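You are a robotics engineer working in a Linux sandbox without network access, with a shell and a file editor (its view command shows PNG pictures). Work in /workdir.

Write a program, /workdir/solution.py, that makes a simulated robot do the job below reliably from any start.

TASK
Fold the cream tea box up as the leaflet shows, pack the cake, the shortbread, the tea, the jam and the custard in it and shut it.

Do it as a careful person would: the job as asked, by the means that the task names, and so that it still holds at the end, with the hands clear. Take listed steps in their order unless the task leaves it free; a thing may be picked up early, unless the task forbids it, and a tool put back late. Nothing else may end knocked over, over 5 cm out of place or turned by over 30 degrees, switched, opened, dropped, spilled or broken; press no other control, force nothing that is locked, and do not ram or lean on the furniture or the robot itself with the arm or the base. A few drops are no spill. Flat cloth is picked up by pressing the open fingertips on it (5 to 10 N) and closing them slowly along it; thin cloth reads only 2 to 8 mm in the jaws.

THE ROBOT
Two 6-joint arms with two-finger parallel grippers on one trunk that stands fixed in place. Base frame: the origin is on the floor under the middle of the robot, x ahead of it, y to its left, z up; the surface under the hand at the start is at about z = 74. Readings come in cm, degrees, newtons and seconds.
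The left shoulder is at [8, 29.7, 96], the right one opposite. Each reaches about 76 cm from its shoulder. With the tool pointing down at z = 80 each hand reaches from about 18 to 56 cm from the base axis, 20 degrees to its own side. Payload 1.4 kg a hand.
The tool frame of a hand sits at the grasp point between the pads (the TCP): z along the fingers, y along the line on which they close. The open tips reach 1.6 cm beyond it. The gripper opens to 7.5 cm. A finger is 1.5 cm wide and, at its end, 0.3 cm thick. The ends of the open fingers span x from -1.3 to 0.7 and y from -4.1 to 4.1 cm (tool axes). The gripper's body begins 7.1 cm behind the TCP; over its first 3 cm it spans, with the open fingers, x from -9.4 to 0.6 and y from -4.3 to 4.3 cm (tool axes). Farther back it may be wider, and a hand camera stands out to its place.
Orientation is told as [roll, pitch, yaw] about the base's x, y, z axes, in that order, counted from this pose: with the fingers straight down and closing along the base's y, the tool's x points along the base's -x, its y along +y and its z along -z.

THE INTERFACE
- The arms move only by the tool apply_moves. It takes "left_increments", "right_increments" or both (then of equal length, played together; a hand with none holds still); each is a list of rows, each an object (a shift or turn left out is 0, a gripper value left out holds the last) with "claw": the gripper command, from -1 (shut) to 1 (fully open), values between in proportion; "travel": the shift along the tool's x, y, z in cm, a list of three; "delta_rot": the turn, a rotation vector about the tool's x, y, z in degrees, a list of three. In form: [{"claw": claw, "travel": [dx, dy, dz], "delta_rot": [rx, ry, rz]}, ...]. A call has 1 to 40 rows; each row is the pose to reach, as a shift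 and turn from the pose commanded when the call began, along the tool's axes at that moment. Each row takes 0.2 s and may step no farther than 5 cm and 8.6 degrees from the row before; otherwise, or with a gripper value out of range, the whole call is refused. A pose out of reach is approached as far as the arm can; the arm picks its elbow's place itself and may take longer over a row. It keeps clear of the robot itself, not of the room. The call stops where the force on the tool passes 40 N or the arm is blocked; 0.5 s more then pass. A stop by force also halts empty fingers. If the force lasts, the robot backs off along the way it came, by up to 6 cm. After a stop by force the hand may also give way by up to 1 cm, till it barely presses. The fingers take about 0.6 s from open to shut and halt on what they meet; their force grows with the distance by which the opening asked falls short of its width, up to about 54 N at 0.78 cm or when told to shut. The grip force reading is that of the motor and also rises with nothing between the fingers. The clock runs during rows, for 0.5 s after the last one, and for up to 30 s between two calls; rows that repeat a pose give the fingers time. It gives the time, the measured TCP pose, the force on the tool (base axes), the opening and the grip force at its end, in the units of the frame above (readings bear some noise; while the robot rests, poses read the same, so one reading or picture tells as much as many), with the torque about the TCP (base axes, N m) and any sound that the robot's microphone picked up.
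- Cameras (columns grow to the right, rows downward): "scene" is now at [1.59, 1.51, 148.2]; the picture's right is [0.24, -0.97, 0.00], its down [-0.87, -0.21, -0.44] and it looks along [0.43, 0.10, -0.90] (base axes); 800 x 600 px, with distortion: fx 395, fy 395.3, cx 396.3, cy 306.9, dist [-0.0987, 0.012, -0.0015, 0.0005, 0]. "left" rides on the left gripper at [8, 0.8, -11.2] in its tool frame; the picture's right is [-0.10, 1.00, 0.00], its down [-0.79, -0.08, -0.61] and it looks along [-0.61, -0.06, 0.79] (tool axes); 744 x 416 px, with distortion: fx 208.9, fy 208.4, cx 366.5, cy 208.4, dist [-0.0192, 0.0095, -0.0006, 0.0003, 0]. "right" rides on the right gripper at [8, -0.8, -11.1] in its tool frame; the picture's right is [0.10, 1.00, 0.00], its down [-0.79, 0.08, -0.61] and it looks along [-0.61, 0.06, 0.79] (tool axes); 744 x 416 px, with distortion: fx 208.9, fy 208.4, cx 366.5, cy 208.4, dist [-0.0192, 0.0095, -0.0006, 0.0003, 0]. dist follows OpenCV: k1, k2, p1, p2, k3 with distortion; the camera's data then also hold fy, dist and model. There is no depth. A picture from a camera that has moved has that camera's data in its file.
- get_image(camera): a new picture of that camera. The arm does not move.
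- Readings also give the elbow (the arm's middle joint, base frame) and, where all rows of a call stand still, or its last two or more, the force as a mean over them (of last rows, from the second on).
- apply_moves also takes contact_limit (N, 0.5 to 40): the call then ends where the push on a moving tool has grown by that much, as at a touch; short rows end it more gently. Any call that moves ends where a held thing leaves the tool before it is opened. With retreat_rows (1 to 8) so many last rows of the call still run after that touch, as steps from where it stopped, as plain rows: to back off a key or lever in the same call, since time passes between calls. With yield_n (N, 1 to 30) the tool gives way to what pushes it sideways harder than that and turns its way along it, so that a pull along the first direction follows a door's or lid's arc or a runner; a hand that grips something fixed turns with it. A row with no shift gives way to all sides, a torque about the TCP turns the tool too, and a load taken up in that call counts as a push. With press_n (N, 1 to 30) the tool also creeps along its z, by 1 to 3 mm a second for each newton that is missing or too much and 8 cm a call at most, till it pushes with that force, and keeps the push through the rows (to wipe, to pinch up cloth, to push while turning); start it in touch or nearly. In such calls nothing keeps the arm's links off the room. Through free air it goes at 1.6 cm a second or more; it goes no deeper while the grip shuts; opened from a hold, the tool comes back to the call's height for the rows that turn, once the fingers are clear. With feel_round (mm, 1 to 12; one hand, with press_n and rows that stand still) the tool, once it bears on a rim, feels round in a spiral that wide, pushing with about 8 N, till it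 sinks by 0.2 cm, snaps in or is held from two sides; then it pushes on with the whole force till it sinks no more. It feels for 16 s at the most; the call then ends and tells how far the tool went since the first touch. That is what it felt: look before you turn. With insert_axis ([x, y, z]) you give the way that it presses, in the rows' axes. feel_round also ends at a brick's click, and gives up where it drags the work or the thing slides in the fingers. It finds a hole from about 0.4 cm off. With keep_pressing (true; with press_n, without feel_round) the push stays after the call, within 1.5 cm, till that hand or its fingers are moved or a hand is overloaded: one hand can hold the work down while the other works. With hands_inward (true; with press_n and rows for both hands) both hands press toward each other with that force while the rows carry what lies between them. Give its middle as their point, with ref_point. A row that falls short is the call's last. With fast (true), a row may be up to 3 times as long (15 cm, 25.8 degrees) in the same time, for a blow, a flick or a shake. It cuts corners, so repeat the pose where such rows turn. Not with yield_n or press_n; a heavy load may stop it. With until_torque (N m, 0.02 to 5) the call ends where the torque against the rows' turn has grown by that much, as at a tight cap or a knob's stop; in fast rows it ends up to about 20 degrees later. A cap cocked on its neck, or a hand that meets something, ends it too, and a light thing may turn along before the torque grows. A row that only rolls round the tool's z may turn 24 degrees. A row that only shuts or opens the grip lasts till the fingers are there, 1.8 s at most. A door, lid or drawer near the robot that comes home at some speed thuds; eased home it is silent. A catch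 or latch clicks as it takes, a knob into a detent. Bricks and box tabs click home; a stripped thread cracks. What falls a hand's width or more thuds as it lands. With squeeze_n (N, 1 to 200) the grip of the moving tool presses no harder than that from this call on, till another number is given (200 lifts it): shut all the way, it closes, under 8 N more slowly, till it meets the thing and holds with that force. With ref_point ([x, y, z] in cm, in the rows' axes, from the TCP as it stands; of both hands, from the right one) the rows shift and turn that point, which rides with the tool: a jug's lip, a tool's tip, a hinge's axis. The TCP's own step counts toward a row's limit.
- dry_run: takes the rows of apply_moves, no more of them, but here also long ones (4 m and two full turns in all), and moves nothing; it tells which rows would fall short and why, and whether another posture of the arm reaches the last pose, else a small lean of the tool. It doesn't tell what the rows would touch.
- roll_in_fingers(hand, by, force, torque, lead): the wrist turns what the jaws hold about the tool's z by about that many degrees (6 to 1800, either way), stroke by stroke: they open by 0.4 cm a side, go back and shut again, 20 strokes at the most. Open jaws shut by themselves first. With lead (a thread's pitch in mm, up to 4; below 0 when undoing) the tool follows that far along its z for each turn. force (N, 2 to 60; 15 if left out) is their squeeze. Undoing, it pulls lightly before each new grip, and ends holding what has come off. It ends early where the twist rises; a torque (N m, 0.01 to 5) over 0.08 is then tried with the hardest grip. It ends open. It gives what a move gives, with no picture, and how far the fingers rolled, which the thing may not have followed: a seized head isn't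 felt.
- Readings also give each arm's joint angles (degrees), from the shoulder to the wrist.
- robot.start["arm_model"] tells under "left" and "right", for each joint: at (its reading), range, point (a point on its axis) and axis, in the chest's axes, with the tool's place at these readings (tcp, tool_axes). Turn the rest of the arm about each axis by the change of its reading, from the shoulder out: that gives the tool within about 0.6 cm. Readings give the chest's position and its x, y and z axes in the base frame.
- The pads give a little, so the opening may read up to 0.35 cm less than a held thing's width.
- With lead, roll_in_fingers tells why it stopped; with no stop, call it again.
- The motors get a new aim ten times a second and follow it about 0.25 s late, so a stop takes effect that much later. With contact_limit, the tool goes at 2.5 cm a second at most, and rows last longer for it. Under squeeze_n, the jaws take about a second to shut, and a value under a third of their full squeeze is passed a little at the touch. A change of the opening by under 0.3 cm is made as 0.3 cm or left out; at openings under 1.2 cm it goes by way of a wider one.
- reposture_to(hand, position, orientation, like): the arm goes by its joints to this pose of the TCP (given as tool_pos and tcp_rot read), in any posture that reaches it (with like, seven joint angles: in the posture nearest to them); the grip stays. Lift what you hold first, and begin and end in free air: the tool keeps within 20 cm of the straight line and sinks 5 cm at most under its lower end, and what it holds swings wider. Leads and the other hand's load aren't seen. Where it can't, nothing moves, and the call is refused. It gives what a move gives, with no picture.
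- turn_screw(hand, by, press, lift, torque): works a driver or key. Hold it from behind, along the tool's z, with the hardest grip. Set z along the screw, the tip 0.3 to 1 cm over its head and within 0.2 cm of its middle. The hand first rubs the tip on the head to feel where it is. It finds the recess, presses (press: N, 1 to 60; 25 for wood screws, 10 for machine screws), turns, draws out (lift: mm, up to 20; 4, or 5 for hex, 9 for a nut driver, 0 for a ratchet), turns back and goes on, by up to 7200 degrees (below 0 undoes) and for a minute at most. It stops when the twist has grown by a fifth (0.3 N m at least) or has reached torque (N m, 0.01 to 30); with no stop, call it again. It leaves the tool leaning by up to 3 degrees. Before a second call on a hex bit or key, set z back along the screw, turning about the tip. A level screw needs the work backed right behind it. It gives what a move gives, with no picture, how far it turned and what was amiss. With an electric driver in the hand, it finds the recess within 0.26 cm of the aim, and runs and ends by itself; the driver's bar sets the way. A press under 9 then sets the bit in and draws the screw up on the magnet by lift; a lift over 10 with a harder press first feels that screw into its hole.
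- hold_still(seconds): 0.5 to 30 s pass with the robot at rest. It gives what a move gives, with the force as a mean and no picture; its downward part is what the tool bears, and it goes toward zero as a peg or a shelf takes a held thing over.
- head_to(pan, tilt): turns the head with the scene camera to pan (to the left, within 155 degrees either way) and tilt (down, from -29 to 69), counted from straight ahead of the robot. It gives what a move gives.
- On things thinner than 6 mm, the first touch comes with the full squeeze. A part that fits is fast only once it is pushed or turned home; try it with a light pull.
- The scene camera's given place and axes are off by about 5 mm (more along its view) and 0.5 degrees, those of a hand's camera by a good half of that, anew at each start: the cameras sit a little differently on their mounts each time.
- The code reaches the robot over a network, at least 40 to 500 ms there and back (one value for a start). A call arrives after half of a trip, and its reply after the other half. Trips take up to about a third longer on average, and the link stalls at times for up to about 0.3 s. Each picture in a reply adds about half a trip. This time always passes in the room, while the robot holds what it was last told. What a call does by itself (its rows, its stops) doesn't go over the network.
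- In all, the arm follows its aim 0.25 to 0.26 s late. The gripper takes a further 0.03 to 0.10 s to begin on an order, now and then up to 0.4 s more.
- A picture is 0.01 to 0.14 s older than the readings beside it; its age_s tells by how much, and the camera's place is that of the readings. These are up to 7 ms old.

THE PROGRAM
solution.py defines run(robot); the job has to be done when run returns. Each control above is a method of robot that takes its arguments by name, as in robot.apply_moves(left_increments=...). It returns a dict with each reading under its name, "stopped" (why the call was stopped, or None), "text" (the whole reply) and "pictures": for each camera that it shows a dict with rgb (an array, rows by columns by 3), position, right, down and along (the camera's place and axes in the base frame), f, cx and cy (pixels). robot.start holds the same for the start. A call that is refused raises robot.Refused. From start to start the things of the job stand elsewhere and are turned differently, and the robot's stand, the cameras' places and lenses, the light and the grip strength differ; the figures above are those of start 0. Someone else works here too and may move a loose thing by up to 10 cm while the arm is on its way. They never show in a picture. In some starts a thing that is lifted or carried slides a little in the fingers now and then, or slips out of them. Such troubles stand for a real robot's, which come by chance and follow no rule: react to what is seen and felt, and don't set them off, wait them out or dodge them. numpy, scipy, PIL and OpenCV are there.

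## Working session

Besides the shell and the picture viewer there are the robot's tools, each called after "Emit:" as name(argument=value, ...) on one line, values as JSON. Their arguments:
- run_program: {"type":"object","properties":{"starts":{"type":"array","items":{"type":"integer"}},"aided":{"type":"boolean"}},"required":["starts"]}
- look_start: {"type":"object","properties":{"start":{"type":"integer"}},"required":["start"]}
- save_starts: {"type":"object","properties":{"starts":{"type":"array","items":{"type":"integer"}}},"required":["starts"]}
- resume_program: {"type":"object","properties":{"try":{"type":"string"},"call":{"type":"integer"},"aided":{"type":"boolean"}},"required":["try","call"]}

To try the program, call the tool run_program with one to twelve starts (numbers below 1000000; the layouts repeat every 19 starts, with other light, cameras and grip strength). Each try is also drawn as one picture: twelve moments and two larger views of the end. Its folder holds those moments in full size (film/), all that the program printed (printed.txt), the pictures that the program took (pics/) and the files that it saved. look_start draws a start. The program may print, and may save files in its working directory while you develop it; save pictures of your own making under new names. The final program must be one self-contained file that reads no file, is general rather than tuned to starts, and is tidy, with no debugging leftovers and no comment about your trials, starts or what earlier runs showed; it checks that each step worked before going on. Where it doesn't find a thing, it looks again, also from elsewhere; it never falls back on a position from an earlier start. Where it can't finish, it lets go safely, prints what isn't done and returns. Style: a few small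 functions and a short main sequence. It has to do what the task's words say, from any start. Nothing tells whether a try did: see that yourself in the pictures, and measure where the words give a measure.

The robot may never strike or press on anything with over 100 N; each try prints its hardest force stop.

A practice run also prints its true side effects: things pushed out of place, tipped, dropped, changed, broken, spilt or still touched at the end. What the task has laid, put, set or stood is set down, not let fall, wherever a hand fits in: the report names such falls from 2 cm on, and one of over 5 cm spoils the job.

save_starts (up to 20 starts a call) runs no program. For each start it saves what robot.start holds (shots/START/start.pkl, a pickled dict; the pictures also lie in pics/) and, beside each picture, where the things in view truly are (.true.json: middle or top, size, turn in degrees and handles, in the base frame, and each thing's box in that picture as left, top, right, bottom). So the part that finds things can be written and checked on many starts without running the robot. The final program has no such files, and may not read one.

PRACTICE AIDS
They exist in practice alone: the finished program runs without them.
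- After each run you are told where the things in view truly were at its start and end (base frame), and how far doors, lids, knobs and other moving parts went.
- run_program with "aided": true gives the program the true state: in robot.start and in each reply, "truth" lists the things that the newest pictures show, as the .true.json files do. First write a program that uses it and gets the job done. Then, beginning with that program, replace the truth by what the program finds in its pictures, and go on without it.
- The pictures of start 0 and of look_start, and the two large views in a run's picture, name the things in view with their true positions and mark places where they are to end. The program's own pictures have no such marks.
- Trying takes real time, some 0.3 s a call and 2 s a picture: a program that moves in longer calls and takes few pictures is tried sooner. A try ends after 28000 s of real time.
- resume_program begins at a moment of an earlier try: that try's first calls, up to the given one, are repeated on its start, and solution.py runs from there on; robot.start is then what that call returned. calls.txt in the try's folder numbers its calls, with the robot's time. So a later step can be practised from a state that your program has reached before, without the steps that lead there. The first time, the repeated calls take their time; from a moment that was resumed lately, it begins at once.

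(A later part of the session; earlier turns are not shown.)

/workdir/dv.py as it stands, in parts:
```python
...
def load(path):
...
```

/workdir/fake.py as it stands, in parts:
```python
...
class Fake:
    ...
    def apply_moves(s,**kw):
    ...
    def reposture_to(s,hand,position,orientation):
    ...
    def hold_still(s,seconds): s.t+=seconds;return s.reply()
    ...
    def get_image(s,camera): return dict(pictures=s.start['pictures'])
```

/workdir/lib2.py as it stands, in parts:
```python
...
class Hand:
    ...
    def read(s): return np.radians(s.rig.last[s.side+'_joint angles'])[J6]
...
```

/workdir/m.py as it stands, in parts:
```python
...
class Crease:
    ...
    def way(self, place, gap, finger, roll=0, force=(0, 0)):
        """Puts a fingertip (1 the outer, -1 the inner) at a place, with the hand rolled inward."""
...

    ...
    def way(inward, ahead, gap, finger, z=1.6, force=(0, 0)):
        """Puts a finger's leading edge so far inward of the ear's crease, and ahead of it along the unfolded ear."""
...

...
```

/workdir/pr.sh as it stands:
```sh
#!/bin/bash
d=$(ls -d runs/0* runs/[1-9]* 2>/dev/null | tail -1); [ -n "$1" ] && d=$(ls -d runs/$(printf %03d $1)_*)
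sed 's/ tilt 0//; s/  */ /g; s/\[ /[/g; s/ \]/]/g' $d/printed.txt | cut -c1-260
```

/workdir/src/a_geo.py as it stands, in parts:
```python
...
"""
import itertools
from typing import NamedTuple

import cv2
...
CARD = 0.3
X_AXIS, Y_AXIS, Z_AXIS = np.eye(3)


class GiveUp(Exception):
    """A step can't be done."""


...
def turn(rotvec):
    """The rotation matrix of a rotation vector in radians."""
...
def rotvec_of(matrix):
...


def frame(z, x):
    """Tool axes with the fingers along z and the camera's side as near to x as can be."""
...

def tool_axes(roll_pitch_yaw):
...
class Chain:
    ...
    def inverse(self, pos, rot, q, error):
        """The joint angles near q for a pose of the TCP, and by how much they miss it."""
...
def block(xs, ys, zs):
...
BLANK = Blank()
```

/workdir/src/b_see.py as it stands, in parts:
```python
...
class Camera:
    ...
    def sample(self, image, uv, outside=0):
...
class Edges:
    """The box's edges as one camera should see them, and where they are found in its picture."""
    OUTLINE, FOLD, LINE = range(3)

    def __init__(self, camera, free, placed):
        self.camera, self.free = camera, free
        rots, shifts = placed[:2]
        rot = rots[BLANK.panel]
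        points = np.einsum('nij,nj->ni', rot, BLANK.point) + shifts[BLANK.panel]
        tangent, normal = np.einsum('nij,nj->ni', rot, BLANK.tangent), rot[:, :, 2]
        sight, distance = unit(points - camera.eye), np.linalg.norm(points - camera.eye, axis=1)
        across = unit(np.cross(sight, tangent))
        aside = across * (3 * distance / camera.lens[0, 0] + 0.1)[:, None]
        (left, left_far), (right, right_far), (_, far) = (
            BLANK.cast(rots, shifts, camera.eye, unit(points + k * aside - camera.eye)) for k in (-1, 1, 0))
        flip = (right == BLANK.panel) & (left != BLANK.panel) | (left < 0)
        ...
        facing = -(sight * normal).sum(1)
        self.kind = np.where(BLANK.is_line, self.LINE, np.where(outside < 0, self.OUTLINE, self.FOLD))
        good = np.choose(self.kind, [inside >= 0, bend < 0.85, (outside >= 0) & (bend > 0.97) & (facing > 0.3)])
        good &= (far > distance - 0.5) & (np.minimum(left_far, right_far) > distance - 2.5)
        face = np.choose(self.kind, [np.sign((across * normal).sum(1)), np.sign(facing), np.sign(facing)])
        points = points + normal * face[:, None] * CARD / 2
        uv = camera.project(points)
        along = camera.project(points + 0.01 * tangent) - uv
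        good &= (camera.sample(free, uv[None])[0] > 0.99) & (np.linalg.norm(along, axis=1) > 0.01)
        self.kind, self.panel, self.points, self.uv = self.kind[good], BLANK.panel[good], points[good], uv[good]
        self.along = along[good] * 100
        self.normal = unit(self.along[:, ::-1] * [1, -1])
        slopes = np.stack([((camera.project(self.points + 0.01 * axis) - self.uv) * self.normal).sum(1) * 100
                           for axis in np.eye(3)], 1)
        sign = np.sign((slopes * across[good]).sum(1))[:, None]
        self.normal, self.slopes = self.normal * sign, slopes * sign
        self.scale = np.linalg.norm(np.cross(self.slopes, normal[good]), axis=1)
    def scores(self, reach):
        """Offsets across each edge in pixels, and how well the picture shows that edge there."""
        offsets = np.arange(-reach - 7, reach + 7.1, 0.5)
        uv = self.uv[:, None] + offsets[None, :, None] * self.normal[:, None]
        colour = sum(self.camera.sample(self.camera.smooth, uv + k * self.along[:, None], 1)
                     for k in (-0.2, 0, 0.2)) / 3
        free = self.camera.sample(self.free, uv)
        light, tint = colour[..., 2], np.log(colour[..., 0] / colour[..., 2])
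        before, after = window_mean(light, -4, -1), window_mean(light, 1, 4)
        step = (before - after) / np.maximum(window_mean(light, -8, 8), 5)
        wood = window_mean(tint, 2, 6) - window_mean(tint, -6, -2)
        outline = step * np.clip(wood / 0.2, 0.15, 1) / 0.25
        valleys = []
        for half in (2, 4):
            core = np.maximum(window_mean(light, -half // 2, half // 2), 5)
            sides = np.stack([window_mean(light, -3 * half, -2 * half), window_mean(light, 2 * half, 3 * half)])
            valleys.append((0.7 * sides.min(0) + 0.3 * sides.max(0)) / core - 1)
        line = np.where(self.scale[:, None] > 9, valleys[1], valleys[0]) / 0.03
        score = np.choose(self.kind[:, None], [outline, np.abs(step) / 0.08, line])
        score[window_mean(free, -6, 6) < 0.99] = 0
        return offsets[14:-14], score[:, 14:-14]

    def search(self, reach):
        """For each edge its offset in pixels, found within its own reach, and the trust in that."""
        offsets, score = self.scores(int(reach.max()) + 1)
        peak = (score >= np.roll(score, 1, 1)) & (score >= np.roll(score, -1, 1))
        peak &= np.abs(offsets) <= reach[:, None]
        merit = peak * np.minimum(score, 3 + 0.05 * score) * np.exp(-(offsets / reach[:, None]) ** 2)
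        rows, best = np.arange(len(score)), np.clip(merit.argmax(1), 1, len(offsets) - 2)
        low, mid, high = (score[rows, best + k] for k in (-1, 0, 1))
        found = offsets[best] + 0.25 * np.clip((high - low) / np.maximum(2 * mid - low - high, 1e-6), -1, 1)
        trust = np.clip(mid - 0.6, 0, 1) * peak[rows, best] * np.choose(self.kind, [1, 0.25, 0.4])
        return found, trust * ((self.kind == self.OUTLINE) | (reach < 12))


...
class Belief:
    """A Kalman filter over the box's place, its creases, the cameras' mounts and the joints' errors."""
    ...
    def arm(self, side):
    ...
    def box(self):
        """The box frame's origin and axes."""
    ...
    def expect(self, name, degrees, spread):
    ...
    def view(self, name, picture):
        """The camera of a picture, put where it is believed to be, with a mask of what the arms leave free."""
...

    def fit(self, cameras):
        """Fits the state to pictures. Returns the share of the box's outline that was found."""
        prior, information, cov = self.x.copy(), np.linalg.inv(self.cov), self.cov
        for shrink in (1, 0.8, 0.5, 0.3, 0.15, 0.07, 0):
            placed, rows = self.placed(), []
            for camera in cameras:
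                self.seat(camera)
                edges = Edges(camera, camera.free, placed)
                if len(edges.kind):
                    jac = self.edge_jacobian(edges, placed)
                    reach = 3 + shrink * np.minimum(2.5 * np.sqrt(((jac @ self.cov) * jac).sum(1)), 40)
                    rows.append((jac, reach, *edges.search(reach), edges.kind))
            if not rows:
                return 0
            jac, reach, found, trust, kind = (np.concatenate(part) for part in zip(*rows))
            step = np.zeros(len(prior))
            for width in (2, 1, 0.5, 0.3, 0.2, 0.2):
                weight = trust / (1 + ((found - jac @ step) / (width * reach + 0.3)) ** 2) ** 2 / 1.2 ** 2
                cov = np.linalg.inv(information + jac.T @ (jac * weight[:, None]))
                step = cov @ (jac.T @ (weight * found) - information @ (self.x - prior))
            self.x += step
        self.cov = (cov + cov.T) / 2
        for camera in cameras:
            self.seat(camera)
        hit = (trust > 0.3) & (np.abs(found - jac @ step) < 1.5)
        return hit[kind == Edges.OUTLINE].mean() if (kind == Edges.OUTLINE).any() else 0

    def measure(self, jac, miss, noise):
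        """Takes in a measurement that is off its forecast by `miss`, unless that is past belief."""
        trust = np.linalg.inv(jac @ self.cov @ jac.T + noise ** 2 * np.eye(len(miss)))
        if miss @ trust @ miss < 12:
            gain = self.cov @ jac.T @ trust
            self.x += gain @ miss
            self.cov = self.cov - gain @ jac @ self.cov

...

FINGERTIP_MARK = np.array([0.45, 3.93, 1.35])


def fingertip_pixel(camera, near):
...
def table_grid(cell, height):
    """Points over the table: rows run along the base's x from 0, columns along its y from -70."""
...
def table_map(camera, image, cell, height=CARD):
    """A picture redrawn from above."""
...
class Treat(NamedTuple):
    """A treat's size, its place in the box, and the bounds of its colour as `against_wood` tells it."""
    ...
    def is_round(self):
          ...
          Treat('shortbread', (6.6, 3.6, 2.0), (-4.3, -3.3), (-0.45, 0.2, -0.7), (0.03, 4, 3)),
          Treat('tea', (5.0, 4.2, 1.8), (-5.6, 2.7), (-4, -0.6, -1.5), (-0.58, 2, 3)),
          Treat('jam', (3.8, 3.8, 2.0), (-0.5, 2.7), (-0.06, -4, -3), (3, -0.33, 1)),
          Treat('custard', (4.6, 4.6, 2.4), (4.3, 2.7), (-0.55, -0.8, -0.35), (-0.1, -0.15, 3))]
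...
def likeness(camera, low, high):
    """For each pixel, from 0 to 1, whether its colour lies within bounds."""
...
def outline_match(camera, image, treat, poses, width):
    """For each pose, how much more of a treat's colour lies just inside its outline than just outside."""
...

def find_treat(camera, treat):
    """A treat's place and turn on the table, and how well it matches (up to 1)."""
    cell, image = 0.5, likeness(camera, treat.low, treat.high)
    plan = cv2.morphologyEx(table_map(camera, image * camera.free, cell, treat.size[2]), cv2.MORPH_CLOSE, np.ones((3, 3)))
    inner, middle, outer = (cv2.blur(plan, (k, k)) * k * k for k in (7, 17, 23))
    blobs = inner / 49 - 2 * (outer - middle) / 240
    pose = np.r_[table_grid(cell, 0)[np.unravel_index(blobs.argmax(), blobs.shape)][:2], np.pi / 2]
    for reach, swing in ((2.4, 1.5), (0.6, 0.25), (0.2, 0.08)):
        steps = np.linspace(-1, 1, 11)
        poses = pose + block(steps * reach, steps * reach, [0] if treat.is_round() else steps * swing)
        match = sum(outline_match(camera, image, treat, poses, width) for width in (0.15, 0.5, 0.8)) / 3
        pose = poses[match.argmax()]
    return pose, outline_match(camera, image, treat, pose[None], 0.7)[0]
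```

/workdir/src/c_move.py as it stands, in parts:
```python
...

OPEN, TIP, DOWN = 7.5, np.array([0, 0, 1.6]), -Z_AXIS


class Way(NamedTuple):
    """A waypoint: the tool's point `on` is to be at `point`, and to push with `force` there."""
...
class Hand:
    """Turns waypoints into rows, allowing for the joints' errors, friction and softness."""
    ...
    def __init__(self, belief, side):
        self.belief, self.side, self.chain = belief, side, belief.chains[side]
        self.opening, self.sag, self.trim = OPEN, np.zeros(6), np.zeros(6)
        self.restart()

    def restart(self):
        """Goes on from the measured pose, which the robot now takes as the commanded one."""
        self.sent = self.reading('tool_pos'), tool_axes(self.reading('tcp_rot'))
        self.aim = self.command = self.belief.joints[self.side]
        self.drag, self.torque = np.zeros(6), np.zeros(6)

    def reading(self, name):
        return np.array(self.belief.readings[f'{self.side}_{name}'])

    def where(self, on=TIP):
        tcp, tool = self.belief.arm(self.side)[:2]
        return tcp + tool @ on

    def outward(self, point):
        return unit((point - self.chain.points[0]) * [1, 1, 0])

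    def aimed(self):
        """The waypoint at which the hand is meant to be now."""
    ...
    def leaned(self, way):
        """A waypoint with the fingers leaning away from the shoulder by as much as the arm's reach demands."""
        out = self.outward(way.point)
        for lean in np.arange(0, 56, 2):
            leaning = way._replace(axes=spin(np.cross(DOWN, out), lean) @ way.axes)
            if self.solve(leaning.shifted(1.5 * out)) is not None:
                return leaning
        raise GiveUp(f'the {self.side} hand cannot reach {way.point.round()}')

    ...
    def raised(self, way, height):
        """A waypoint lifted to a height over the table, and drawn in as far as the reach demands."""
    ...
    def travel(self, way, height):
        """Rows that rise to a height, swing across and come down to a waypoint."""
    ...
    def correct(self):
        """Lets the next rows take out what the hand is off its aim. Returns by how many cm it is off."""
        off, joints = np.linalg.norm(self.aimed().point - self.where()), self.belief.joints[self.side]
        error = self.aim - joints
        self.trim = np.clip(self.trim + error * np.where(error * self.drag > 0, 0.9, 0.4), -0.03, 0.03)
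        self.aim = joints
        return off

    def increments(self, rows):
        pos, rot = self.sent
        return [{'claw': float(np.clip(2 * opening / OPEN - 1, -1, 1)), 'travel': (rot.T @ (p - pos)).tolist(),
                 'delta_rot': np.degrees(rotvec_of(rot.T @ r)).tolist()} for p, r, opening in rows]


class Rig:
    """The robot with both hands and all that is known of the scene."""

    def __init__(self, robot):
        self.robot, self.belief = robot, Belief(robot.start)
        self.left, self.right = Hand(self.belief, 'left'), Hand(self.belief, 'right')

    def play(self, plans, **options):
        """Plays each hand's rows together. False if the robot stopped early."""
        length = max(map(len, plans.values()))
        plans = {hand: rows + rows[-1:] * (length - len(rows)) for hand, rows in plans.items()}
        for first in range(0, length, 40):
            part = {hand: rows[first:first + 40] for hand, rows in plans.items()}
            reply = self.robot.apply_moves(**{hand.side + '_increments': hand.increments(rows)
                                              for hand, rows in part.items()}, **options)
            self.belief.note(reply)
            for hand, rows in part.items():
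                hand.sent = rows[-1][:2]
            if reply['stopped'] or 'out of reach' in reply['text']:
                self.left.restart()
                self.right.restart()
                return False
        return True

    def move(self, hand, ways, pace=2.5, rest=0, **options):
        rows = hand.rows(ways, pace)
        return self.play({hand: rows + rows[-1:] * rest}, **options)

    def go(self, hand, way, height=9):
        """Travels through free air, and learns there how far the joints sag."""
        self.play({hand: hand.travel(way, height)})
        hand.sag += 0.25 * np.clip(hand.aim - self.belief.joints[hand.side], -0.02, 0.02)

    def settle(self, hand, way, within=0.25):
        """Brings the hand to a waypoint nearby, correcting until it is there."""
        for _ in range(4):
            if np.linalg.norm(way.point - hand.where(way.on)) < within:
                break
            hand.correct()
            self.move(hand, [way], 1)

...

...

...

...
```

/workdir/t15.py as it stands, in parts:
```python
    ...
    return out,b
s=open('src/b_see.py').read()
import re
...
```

```bash
cd /workdir; ./pr.sh 36 | sed 's/\[[^]]*\] err \[[^]]*\]//; s/LS.*LFE/LFE/; s/LBE.*RFE/RFE/; s/RBE.*//' | cut -c1-170; ./pr.sh 35 | sed 's/\[[^]]*\] err \[[^]]*\]//; s/LS.*LFE/LFE/; s/LBE.*RFE/RFE/; s/RBE.*//' | head -5;  ./pr.sh 34 | sed 's/\[[^]]*\] err \[[^]]*\]//; s/LS.*LFE/LFE/; s/LBE.*RFE/RFE/; s/RBE.*//' | head -12; ./pr.sh 32 | sed 's/\[[^]]*\] err \[[^]]*\]//; s/top.*LS:8.//' | head -22 | cut -c1-150
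```

```text
behind l aim [-0. 11.2 8.7] tips [-0. 14.4 8.9] [0. 8.4 8.9] F [-6.5 4.5 0.5] w 5.98 0.1 | 183  front:66 top:39 inner:14 LFE:86 RFE:86 
over l aim [-0. 10. 8.7] tips [-0.1 13. 8.6] [-0.1 7.1 8.6] F [-6.5 5.9 0.2] w 5.98 0.0 | 184  front:72 top:43 inner:16 LFE:86 RFE:87 
over l aim [-0. 9. 8.] tips [-0.1 12. 8.] [-0.1 6.1 8.] F [-5.9 5.8 -0.3] w 5.98 0.1 | 185  front:75 top:50 inner:19 LFE:87 RFE:87 
over l aim [-0. 8.2 7.] tips [-0.1 10.9 7.] [-0.1 4.9 6.9] F [-6. 5.8 0.3] w 6.0 0.0 | 186  front:80 top:58 inner:22 LFE:88 RFE:88 
over l aim [-0. 7.9 5.5] tips [-0.1 10.4 5.9] [-0.1 4.4 6.] F [-1.4 1.3 5.2] w 6.0 0.0 | 187  front:81 top:64 inner:27 LFE:90 RFE:88 
down l aim [-0. 7.6 4.7] tips [-0. 9.7 4.8] [-0. 4.1 5.] F [-3.5 3.1 5.2] w 5.61 0.4 | 188  front:85 top:68 inner:32 LFE:94 RFE:90 
down l aim [-0. 7.8 3.7] tips [0.1 9.4 4.] [0.1 4.4 4.1] F [-2.3 0.7 5.4] w 5.04 0.9 | 189  front:85 top:76 inner:36 LFE:92 RFE:89 
down l aim [-0. 7.8 2.9] tips [0.2 8.9 2.7] [0.2 5.1 2.8] F [0.7 -2.7 5.9] w 3.8 0.9 | 190  front:88 top:91 inner:40 LFE:90 RFE:90 
 !! 191 ['stopped in row 1 (left hand): the held thing left the tool; the commanded pose is now the measured one']
down l aim [0.1 7.3 2.6] tips [0.1 8.6 2.5] [0.1 6. 2.6] F [0.2 0.5 1.7] w 2.55 2.0 | 191  front:88 top:89 inner:59 LFE:90 RFE:90 
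pinch l aim [-0. 7.8 2.2] tips [0.1 8.7 2.4] [0.1 6.9 2.4] F [-4.8 1.5 4.6] w 1.73 23.8 | 192  front:89 top:92 inner:70 LFE:90 RFE:90 
let go l aim [-0. 7.8 2.2] tips [0.1 10. 2.4] [0.1 6. 2.4] F [-5.4 3.8 4.7] w 4.05 0.4 | 193  front:88 top:88 inner:59 LFE:90 RFE:90 
=== MARK pinch | 193  front:88 top:88 inner:59 LFE:90 RFE:90 
up l aim [-0. 7.7 12.1] tips [-0.3 10.1 10.5] [-0.4 2.6 10.9] F [1. 0.4 -1.5] w 7.5 0.1 | 178  front:50 top:35 inner:14 LFE:86 RFE:86 
=== MARK scooped | 178  front:50 top:35 inner:14 LFE:86 RFE:86 
behind l aim [-0. 10.9 8.7] tips [0.3 13.8 8.9] [0.3 8.3 8.9] F [-4.7 6. 0.5] w 5.5 0.0 | 182  front:66 top:40 inner:15 LFE:86 RFE:86 
over l aim [-0. 9.8 8.7] tips [-0.2 12.6 8.5] [-0.2 7.1 8.5] F [-5.6 4.8 0.4] w 5.5 0.0 | 183  front:71 top:45 inner:17 LFE:86 RFE:87 
over l aim [-0. 8.7 8.] tips [-0.1 11.6 8.] [-0.1 6.1 7.9] F [-6.3 6.5 0.6] w 5.5 0.1 | 184  front:74 top:51 inner:19 LFE:87 RFE:87 
ready l aim [-0. 17.2 2.2] tips [0.2 19.9 -0.2] [0.2 14.3 4.5] F [-0.2 0.9 1.9] w 7.27 0.2 | 162  top:11 inner:-1 LFE:90 RFE:86 
under l aim [-0. 14.5 2.2] tips [0.2 17.8 -0.4] [0.3 12.2 4.3] F [-4.7 4.9 4.8] w 7.29 0.1 | 163  top:14 inner:0 LFE:90 RFE:86 
up l aim [-0. 12. 8.] tips [0.3 15.1 5.7] [0.3 10. 8.7] F [1.1 2.2 -3.7] w 5.96 0.9 | 164  tilt 5 front:15 top:29 inner:7 back:5 LFE:90 RFE:86 
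up l aim [-0. 6.8 10.] tips [0.3 9.4 8.9] [0.2 5.2 10.6] F [-4.6 5.7 -0.3] w 4.55 0.7 | 165  tilt 3 front:66 top:26 inner:6 back:3 LFE:90 RFE:86 
over l aim [-0. 5.4 9.9] tips [0.1 7.6 8.8] [0.1 3.9 10.2] F [-4.9 4.7 0.2] w 3.98 0.5 | 166  front:80 top:25 inner:5 LFE:90 RFE:88 
over l aim [-0. 4.4 9.1] tips [0. 5.9 8.6] [0. 2.7 10.] F [-5.1 6.6 1.5] w 3.47 0.8 | 167  front:90 top:25 inner:5 LFE:93 RFE:92 
over l aim [-0. 3.8 7.8] tips [-0. 4.8 8.] [0. 1.9 9.3] F [-5.5 5.9 4.3] w 3.17 0.0 | 168  front:91 top:37 inner:10 LFE:95 RFE:95 
over l aim [-0. 3.6 6.] tips [0. 3.9 6.6] [0. 1.7 7.6] F [-0.4 1.4 7.6] w 2.46 0.1 | 169  front:92 top:54 inner:16 LFE:99 RFE:102 
shut l aim [-0. 5. 5.4] tips [0. 3.8 5.4] F [-6. 4.6 4.9] w 0.0 38.9 | 170  front:91 top:57 inner:33 LFE:98 RFE:98 
open l aim [-0. 7.3 5.7] tips [-0.4 11.9 5.] [-0.4 7. 4.2] F [5. -1.8 1.8] w 5.04 0.9 | 171  front:27 top:63 inner:24 LFE:85 RFE:86 
down l aim [-0. 6.8 4.9] tips [-0.6 11.6 4.6] [-0.6 7.4 4.2] F [7. -4.8 2.2] w 4.21 1.3 | 172  front:48 top:42 inner:15 LFE:85 RFE:86 
down l aim [-0. 6.9 3.9] tips [-0.6 10.4 5.] [-0.6 6.9 4.8] F [6.7 -0.5 5.4] w 3.52 1.9 | 173  front:59 top:42 inner:15 LFE:85 RFE:86 
ready r aim [9.7 -13. 1.3] tips [7.2 -13. 1.7] [12.2 -13. 1.7] F [0.5 0. 3.] w 5.01 0.1 | 105  ? RS:87? RFE:-10 RBE:-10?
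ear r aim [5.4 -12.6 1.3] tips [3.5 -12.7 0.9] [7.5 -12.7 0.9] F [5. -1.1 -2.2] w 4.03 0.0 | 106  tilt 1 ? LBE:28 RS:87? RFE:-10 RBE:-10?
ear r aim [3.1 -10. 1.3] tips [1.1 -10. 1.3] [5.1 -10. 1.3] F [6.1 -1.3 -2.1] w 4.03 0.2 | 107  tilt 1 front:1 top:14 inner:-1 back:-2 LS:90 LBE:72 RS
ear r aim [3.2 -7.2 1.3] tips [1.4 -7.1 1.6] [5.4 -7.1 1.7] F [-4.5 -1.4 1.1] w 4.03 0.1 | 108  tilt 1  LBE:109 RS:87? RFE:-10 RBE:-10?
swap r aim [10.4 -14.3 1.3] tips [8.4 -14.3 1.6] [13.5 -14.3 1.8] F [-5.9 0.3 0.9] w 5.11 0.1 | 109  ? LBE:54 RS:87? RFE:-10 RBE:-10?
pinch r aim [9.7 -8.8 1.3] tips [5.7 -8.8 1.] [12.2 -8.8 0.8] F [5.8 -0.7 -2.1] w 6.51 0.1 | 110   LBE:88 RS:87? RFE:-10 RBE:-10?
pinch r aim [9.6 -6.8 1.3] tips [6.2 -6.8 1.] [13. -6.9 1.] F [-2.3 -1.1 -0.1] w 6.81 0.3 | 111   LBE:113 RS:87? RFE:-10 RBE:-10?
pinch r aim [9.2 -4.4 1.3] tips [9. -5.2 1.6] [10.5 -5.2 1.6] F [-6.8 -2.6 1.1] w 1.52 0.2 | 112  tilt 1  LBE:164 RS:87 RFE:-10 RBE:-10?
off r aim [9.3 -11.8 7.2] tips [6.1 -11.8 7.4] [13.1 -11.8 7.5] F [-0.9 0.8 -2.7] w 6.99 0.0 | 114  ? LBE:94 RS:87 RFE:-10 RBE:-10?
ready r aim [-9.8 -13. 1.3] tips [-12.7 -13. 1.2] [-7.6 -13. 1.2] F [0.6 0. 1.9] w 5.04 0.0 | 117  ? LBE:94? RS:87? RFE:-10 RBE:-10
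ear r aim [-5.4 -12.6 1.3] tips [-7.4 -12.6 1.4] [-3.3 -12.6 1.4] F [-4.2 -1.8 0.1] w 4.05 0.6 | 118  ? LBE:94? RS:87? RFE:-10 RBE:29
ear r aim [-3.1 -10. 1.3] tips [-5.3 -10.2 1.3] [-1.2 -10.2 1.3] F [-4.5 -3.1 0.8] w 4.05 0.6 | 119  ? LBE:94 RS:92 RFE:-10 RBE:71
ear r aim [-3.2 -7.2 1.3] tips [-4.9 -7.1 1.4] [-0.9 -7. 1.4] F [0.8 -1.4 1.4] w 4.05 0.5 | 120  ? LBE:94 RS:92 RFE:-10 RBE:115
swap r aim [-10.4 -14.3 1.3] tips [-12.4 -14.3 1.3] [-7.3 -14.3 1.4] F [3.7 -1.6 -2.] w 5.15 0.0 | 121  ? LBE:94? RS:92? RFE:-10 RBE:57
pinch r aim [-9.7 -8.8 1.3] tips [-12.7 -8.6 1.4] [-6.1 -8.5 1.5] F [-2.8 -1.4 1.8] w 6.55 0.1 | 122  ? LBE:94? RS:91 RFE:-10 RBE:98
pinch r aim [-9.6 -6.8 1.3] tips [-13.1 -6.8 1.2] [-6.3 -6.8 1.2] F [-2.9 -2.9 2.] w 6.85 0.0 | 123  ? LBE:94? RS:92 RFE:-10 RBE:124
pinch r aim [-9.2 -4.4 1.3] tips [-10.3 -4.8 1.1] [-8.8 -4.8 1.1] F [3.5 0.3 -0.7] w 1.54 0.0 | 124  ? LBE:94? RS:85 RFE:-10 RBE:166
off r aim [-9.4 -11.8 7.2] tips [-11.8 -11.7 7.3] [-4.8 -11.8 7.6] F [-1.6 1.7 -2.7] w 7.02 0.0 | 126  ? LBE:94? RS:83 RFE:-10 RBE:95
ready l aim [9.7 13. 1.3] tips [12.3 13. 1.3] [7.2 13. 1.3] F [-0.9 -0.7 2.5] w 5.04 0.1 | 133   LBE:94 RS:83 RFE:-10? RBE:95
ear l aim [5.4 12.6 1.3] tips [7. 12.7 0.4] [3. 12.7 0.5] F [6.3 -1.5 -1.6] w 4.03 0.3 | 134  top:11 inner:-1 LS:91 LFE:28 LBE:94 RS:83 RFE:-10? RBE:9
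ear l aim [3.1 10. 1.3] tips [5. 9.9 1.2] [1. 9.9 1.3] F [5. -2.1 -1.4] w 4.0 0.0 | 135   LFE:73 LBE:94 RS:83 RFE:-10? RBE:95
ear l aim [3.2 7.2 1.3] tips [5.8 7.1 2.3] [1.8 7.1 2.2] F [-5.6 5.6 1.7] w 4.0 0.1 | 136  top:11 inner:-1 LS:78 LFE:109 LBE:94 RS:83 RFE:-10? RBE:95
```

```bash
cd /workdir; cp -r src src_old7; python3 - <<'E'
import re
# ---------------- a_geo
s=open('src/a_geo.py').read()
s=s.replace('''import itertools
from typing''','''import itertools
import re
from typing''')
s=s.replace('''    """A step can't be done."""
''','''    """The job can't be finished."""


class Stopped(Exception):
    """A move was stopped or could not be followed."""
''')
open('src/a_geo.py','w').write(s)

# ---------------- b_see
s=open('src/b_see.py').read()
s=s.replace('''    OUTLINE, FOLD, LINE = range(3)

    def __init__(self, camera, free, placed):
        self.camera, self.free = camera, free
''','''    OUTLINE, FOLD, LINE = range(3)
    WORTH = np.array([1, 0.25, 0.4])

    def __init__(self, camera, placed, panels):
        self.camera = camera
''').replace("good &= (camera.sample(free, uv[None])[0] > 0.99) & (np.linalg.norm(along, axis=1) > 0.01)",
"good &= (camera.sample(camera.free, uv[None])[0] > 0.99) & (np.linalg.norm(along, axis=1) > 0.01)\n        good &= panels[BLANK.panel]").replace("self.camera.sample(self.free, uv)","self.camera.sample(self.camera.free, uv)").replace("np.choose(self.kind, [1, 0.25, 0.4])","self.WORTH[self.kind]")
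s=s.replace('''    def fit(self, cameras):
        """Fits the state to pictures. Returns the share of the box's outline that was found."""''','''    def fit(self, cameras, panels=np.ones(len(BLANK.NAMES), bool)):
        """Fits the state to pictures of some panels. Returns the share of their outline that was found."""''').replace("Edges(camera, camera.free, placed)","Edges(camera, placed, panels)")
a=s.index('    def measure(')
s=s[:a]+'''    def agreement(self, cameras, panels):
        """How far pictures bear out the edges of some panels: above 0 they speak for them, below 0 against."""
        total, placed = 0, self.placed()
        for camera in cameras:
            edges = Edges(camera, placed, panels)
            if len(edges.kind):
                found, trust = edges.search(np.full(len(edges.kind), 3.0))
                total += (trust * np.exp(-(found / 3) ** 2) - 0.3 * Edges.WORTH[edges.kind]).sum()
        return total

    def scan(self, cameras, names, guesses):
        """Fits the state to pictures, given only that some creases' angles are near one of many guesses."""
        creases = [BLANK.NAMES.index(name) for name in names]
        moved, cov = BLANK.moved_by[:, creases].any(1), self.cov.copy()
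        self.fit(cameras, ~moved)
        self.cov, merits = cov, []
        for guess in guesses:
            self.x[np.add(creases, 2)] = np.radians(guess)
            merits.append(self.agreement(cameras, moved))
        for name, degrees in zip(names, np.atleast_1d(guesses[np.argmax(merits)])):
            self.expect(name, degrees, 3)
        return self.fit(cameras), max(merits)

'''+s[a:]
s=s.replace('''

FINGERTIP_MARK =''','''
    def fit_touch(self, side, height):
        """Takes in that the shut fingertips are at a height."""
        tcp, tool, joints, axes = self.arm(side)
        tip, jac = tcp + tool @ TIP, np.zeros((1, len(self.x)))
        jac[0, self.OFFSET[side]] = jac[0, self.PLAY[side]] = np.cross(axes, tip - joints)[:, 2]
        self.measure(jac, np.array([height - tip[2]]), 0.12)


FINGERTIP_MARK =''')
s=s.replace("Treat('tea', (5.0, 4.2, 1.8), (-5.6, 2.7)","Treat('tea', (4.2, 5.0, 1.8), (-6.2, 2.7)").replace("(-0.5, 2.7)","(-1.05, 2.7)")
a=s.index('def find_treat(')
s=s[:a]+'''def fit_treat(camera, image, treat, place):
    """How well a treat matches near a place (up to 1), and its place and turn there."""
    pose, steps = np.r_[place, np.pi / 2], np.linspace(-1, 1, 11)
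    for reach, swing in ((2.4, 1.5), (0.6, 0.25), (0.2, 0.08)):
        poses = pose + block(steps * reach, steps * reach, [0] if treat.is_round() else steps * swing)
        pose = poses[sum(outline_match(camera, image, treat, poses, width) for width in (0.15, 0.5, 0.8)).argmax()]
    return outline_match(camera, image, treat, pose[None], 0.7)[0], pose


def find_treat(camera, treat):
    """A treat's place and turn, or None if the picture doesn't show it clearly."""
    cell, image = 0.5, likeness(camera, treat.low, treat.high)
    plan, places = table_map(camera, image * camera.free, cell, treat.size[2]), table_grid(cell, 0)[..., :2]
    plan = cv2.morphologyEx(plan, cv2.MORPH_CLOSE, np.ones((3, 3)))
    inner, middle, outer = (cv2.blur(plan, (k, k)) * k * k for k in (7, 17, 23))
    blobs, fits = inner / 49 - (outer - middle) / 120 - (places[..., 0] < 14), []
    for _ in range(3):
        place = places[np.unravel_index(blobs.argmax(), blobs.shape)]
        fits.append(fit_treat(camera, image, treat, place))
        blobs[np.linalg.norm(places - place, axis=-1) < 4] = -9
    match, pose = max(fits, key=lambda fit: fit[0])
    return pose if match > 0.62 else None
'''
open('src/b_see.py','w').write(s)

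s=open('src/a_geo.py').read()
s=s.replace('''X_AXIS, Y_AXIS, Z_AXIS = np.eye(3)
''','''X_AXIS, Y_AXIS, Z_AXIS = np.eye(3)
DOWN = -Z_AXIS
OPEN = 7.5
TIP = np.array([0, 0, 1.6])
''')
open('src/a_geo.py','w').write(s)

# ---------------- c_move
s=open('src/c_move.py').read()
s=s.replace('''OPEN, TIP, DOWN = 7.5, np.array([0, 0, 1.6]), -Z_AXIS


''','')
s=s.replace('''        self.opening, self.sag, self.trim = OPEN, np.zeros(6), np.zeros(6)
        self.restart()

    def restart(self):
        """Goes on from the measured pose, which the robot now takes as the commanded one."""
        self.sent = self.reading('tool_pos'), tool_axes(self.reading('tcp_rot'))
        self.aim = self.command = self.belief.joints[self.side]
        self.drag, self.torque = np.zeros(6), np.zeros(6)
''','''        self.opening, self.sag, self.trim = OPEN, np.zeros(6), np.zeros(6)
        self.restart()

    def restart(self):
        """Plans on from the measured pose."""
        self.lose_track()
        self.aim = self.command = self.belief.joints[self.side]
        self.drag, self.torque = np.zeros(6), np.zeros(6)

    def lose_track(self):
        """The robot counts the next rows from about the measured pose."""
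        self.sent, self.lost = (self.reading('tool_pos'), tool_axes(self.reading('tcp_rot')), self.opening), True

    def bridge(self, row):
        """Rows from the pose last sent to another row."""
        (pos, rot, _), (end, axes, opening) = self.sent, row
        swing = rotvec_of(rot.T @ axes)
        count = int(max(np.linalg.norm(end - pos) / 2, np.linalg.norm(swing) / 0.1)) + 1
        return [(pos + k * (end - pos), rot @ turn(swing * k), opening) for k in np.arange(1, count + 1) / count]
''').replace("pos, rot = self.sent\n","pos, rot, _ = self.sent\n")
s=s.replace('''        raise GiveUp(f'the {self.side} hand cannot reach''','''        raise Stopped(f'the {self.side} hand cannot reach''').replace('''                    raise GiveUp(f'the {self.side}''','''                    raise Stopped(f'the {self.side}''')
a=s.index('class Rig:')
s=s[:a]+'''class Rig:
    """The robot with both hands and all that is known of the scene."""

    def __init__(self, robot):
        self.robot, self.belief = robot, Belief(robot.start)
        self.left, self.right = self.hands = Hand(self.belief, 'left'), Hand(self.belief, 'right')
        self.clicks, self.treats = 0, {}

    def note(self, reply):
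        self.belief.note(reply)
        self.clicks += sum(heard.count('click') for heard in re.findall('heard: .*', reply['text']))
        return reply

    def play(self, plans, **options):
        """Plays each hand's rows together, and goes on where the robot stops because something left a pinch."""
        while any(plans.values()):
            length = min(40, max(map(len, plans.values())))
            part = {hand: (rows + (rows or [hand.sent])[-1:] * length)[:length] for hand, rows in plans.items()}
            reply = self.note(self.robot.apply_moves(
                **{hand.side + '_increments': hand.increments(rows) for hand, rows in part.items()}, **options))
            slip = re.search(r'row (\\d+).*left the tool', reply['text'])
            if 'out of reach' in reply['text'] or reply['stopped'] and not slip:
                for hand in self.hands:
                    hand.restart()
                raise Stopped(reply['stopped'] or 'out of reach')
            done = int(slip[1]) if slip else length
            for hand, rows in part.items():
                hand.sent, plans[hand] = rows[done - 1], plans[hand][done:]
            for hand in self.hands if slip else ():
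                row = hand.sent
                hand.lose_track()
                plans[hand] = hand.bridge(row) + plans.get(hand, [])

    def move(self, hand, ways, pace=2.5, rest=0, **options):
        rows = hand.rows(ways, pace)
        self.play({hand: rows + rows[-1:] * rest}, **options)

    def resync(self, hand):
        """Gives a hand in free air a pose outright, so that its rows count from a pose that is known."""
        position, orientation = hand.reading('tool_pos') + 0.5 * Z_AXIS, hand.reading('tcp_rot')
        self.note(self.robot.reposture_to(hand=hand.side, position=position.tolist(), orientation=orientation.tolist()))
        hand.restart()
        hand.sent, hand.lost = (position, tool_axes(orientation), hand.opening), False
        hand.command = hand.chain.inverse(*hand.sent[:2], hand.command, 0)[0]

    def rise(self, hand, height):
        self.move(hand, [hand.aimed(), hand.raised(hand.aimed(), height)])

    def go(self, hand, way, height=9):
        """Travels through free air, and learns there how far the joints sag."""
        if hand.lost:
            self.rise(hand, height)
            self.resync(hand)
        self.play({hand: hand.travel(way, height)})
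        hand.sag += 0.25 * np.clip(hand.aim - self.belief.joints[hand.side], -0.02, 0.02)

    def settle(self, hand, way, within=0.25):
        """Brings the hand to a waypoint nearby, correcting until it is there."""
        for _ in range(4):
            if np.linalg.norm(way.point - hand.where(way.on)) < within:
                break
            hand.correct()
            self.move(hand, [way], 1)

    def reach(self, hand, way, height=9):
        self.go(hand, way, height)
        self.settle(hand, way)

    def trace(self, hand, ways, each=2, pace=1.5, **options):
        """Follows waypoints closely, correcting after every few."""
        for first in range(0, len(ways), each):
            hand.correct()
            self.move(hand, ways[first:first + each], pace, **options)

    def wait(self, seconds):
        for left in np.arange(seconds, 0.4, -30):
            self.note(self.robot.hold_still(seconds=float(min(left, 30))))

    def picture(self, name):
        return self.belief.view(name, self.note(self.robot.get_image(camera=name))['pictures'][name])

    def spot(self, x, y, z=0):
        """A point given in the box's frame."""
        origin, axes = self.belief.box()
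        return origin + axes @ [x, y, z]
'''
s=s.replace('''        """Lets the next rows take out what the hand is off its aim. Returns by how many cm it is off."""
        off, joints = np.linalg.norm(self.aimed().point - self.where()), self.belief.joints[self.side]
''','''        """Lets the next rows take out what the hand is off its aim."""
        joints = self.belief.joints[self.side]
''').replace('''        self.aim = joints
        return off
''','''        self.aim = joints
''')
open('src/c_move.py','w').write(s)
E
grep -n "get_image" -r lib*.py ex/*.py | head -3; sed -n 1,12p runs/062_start3/calls.txt | cut -c1-200; python3 - <<'E'
import pickle
s=pickle.load(open('/workdir/shots/3/start.pkl','rb'));print(s.keys());print(s['arm_model']['left']['range'])
E
```

```text
lib2.py:20:        for c in cams: r=s.robot.get_image(camera=c); s.note(r); PICS.append((c,r['pictures'][c],{k:v for k,v in s.last.items() if k!='pictures'},s.L.F,s.R.F))
1 1.2 s head_to
2 2.0 s reposture_to
3 2.9 s reposture_to
4 5.9 s apply_moves
5 6.0 s get_image
6 9.1 s apply_moves
7 9.2 s get_image
8 11.8 s apply_moves
9 12.0 s get_image
10 16.4 s apply_moves
11 16.5 s get_image
12 19.9 s apply_moves
dict_keys(['stopped', 'text', 'clock', 'left_tool_pos', 'left_tcp_rot', 'left_wrist_force', 'left_moment', 'left_opening', 'left_gripper_force', 'left_joint angles', 'left_elbow', 'right_tool_pos', 'right_tcp_rot', 'right_wrist_force', 'right_moment', 'right_opening', 'right_gripper_force', 'right_joint angles', 'right_elbow', 'chest position', 'chest axes', 'head pan, tilt', 'pictures', 'arm_model'])
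[[-148.0, 173.0], [-88.0, 118.0], [0.0, 0.0], [2.0, 175.0], [-88.0, 88.0], [2.0, 178.0], [-118.0, 118.0]]
```

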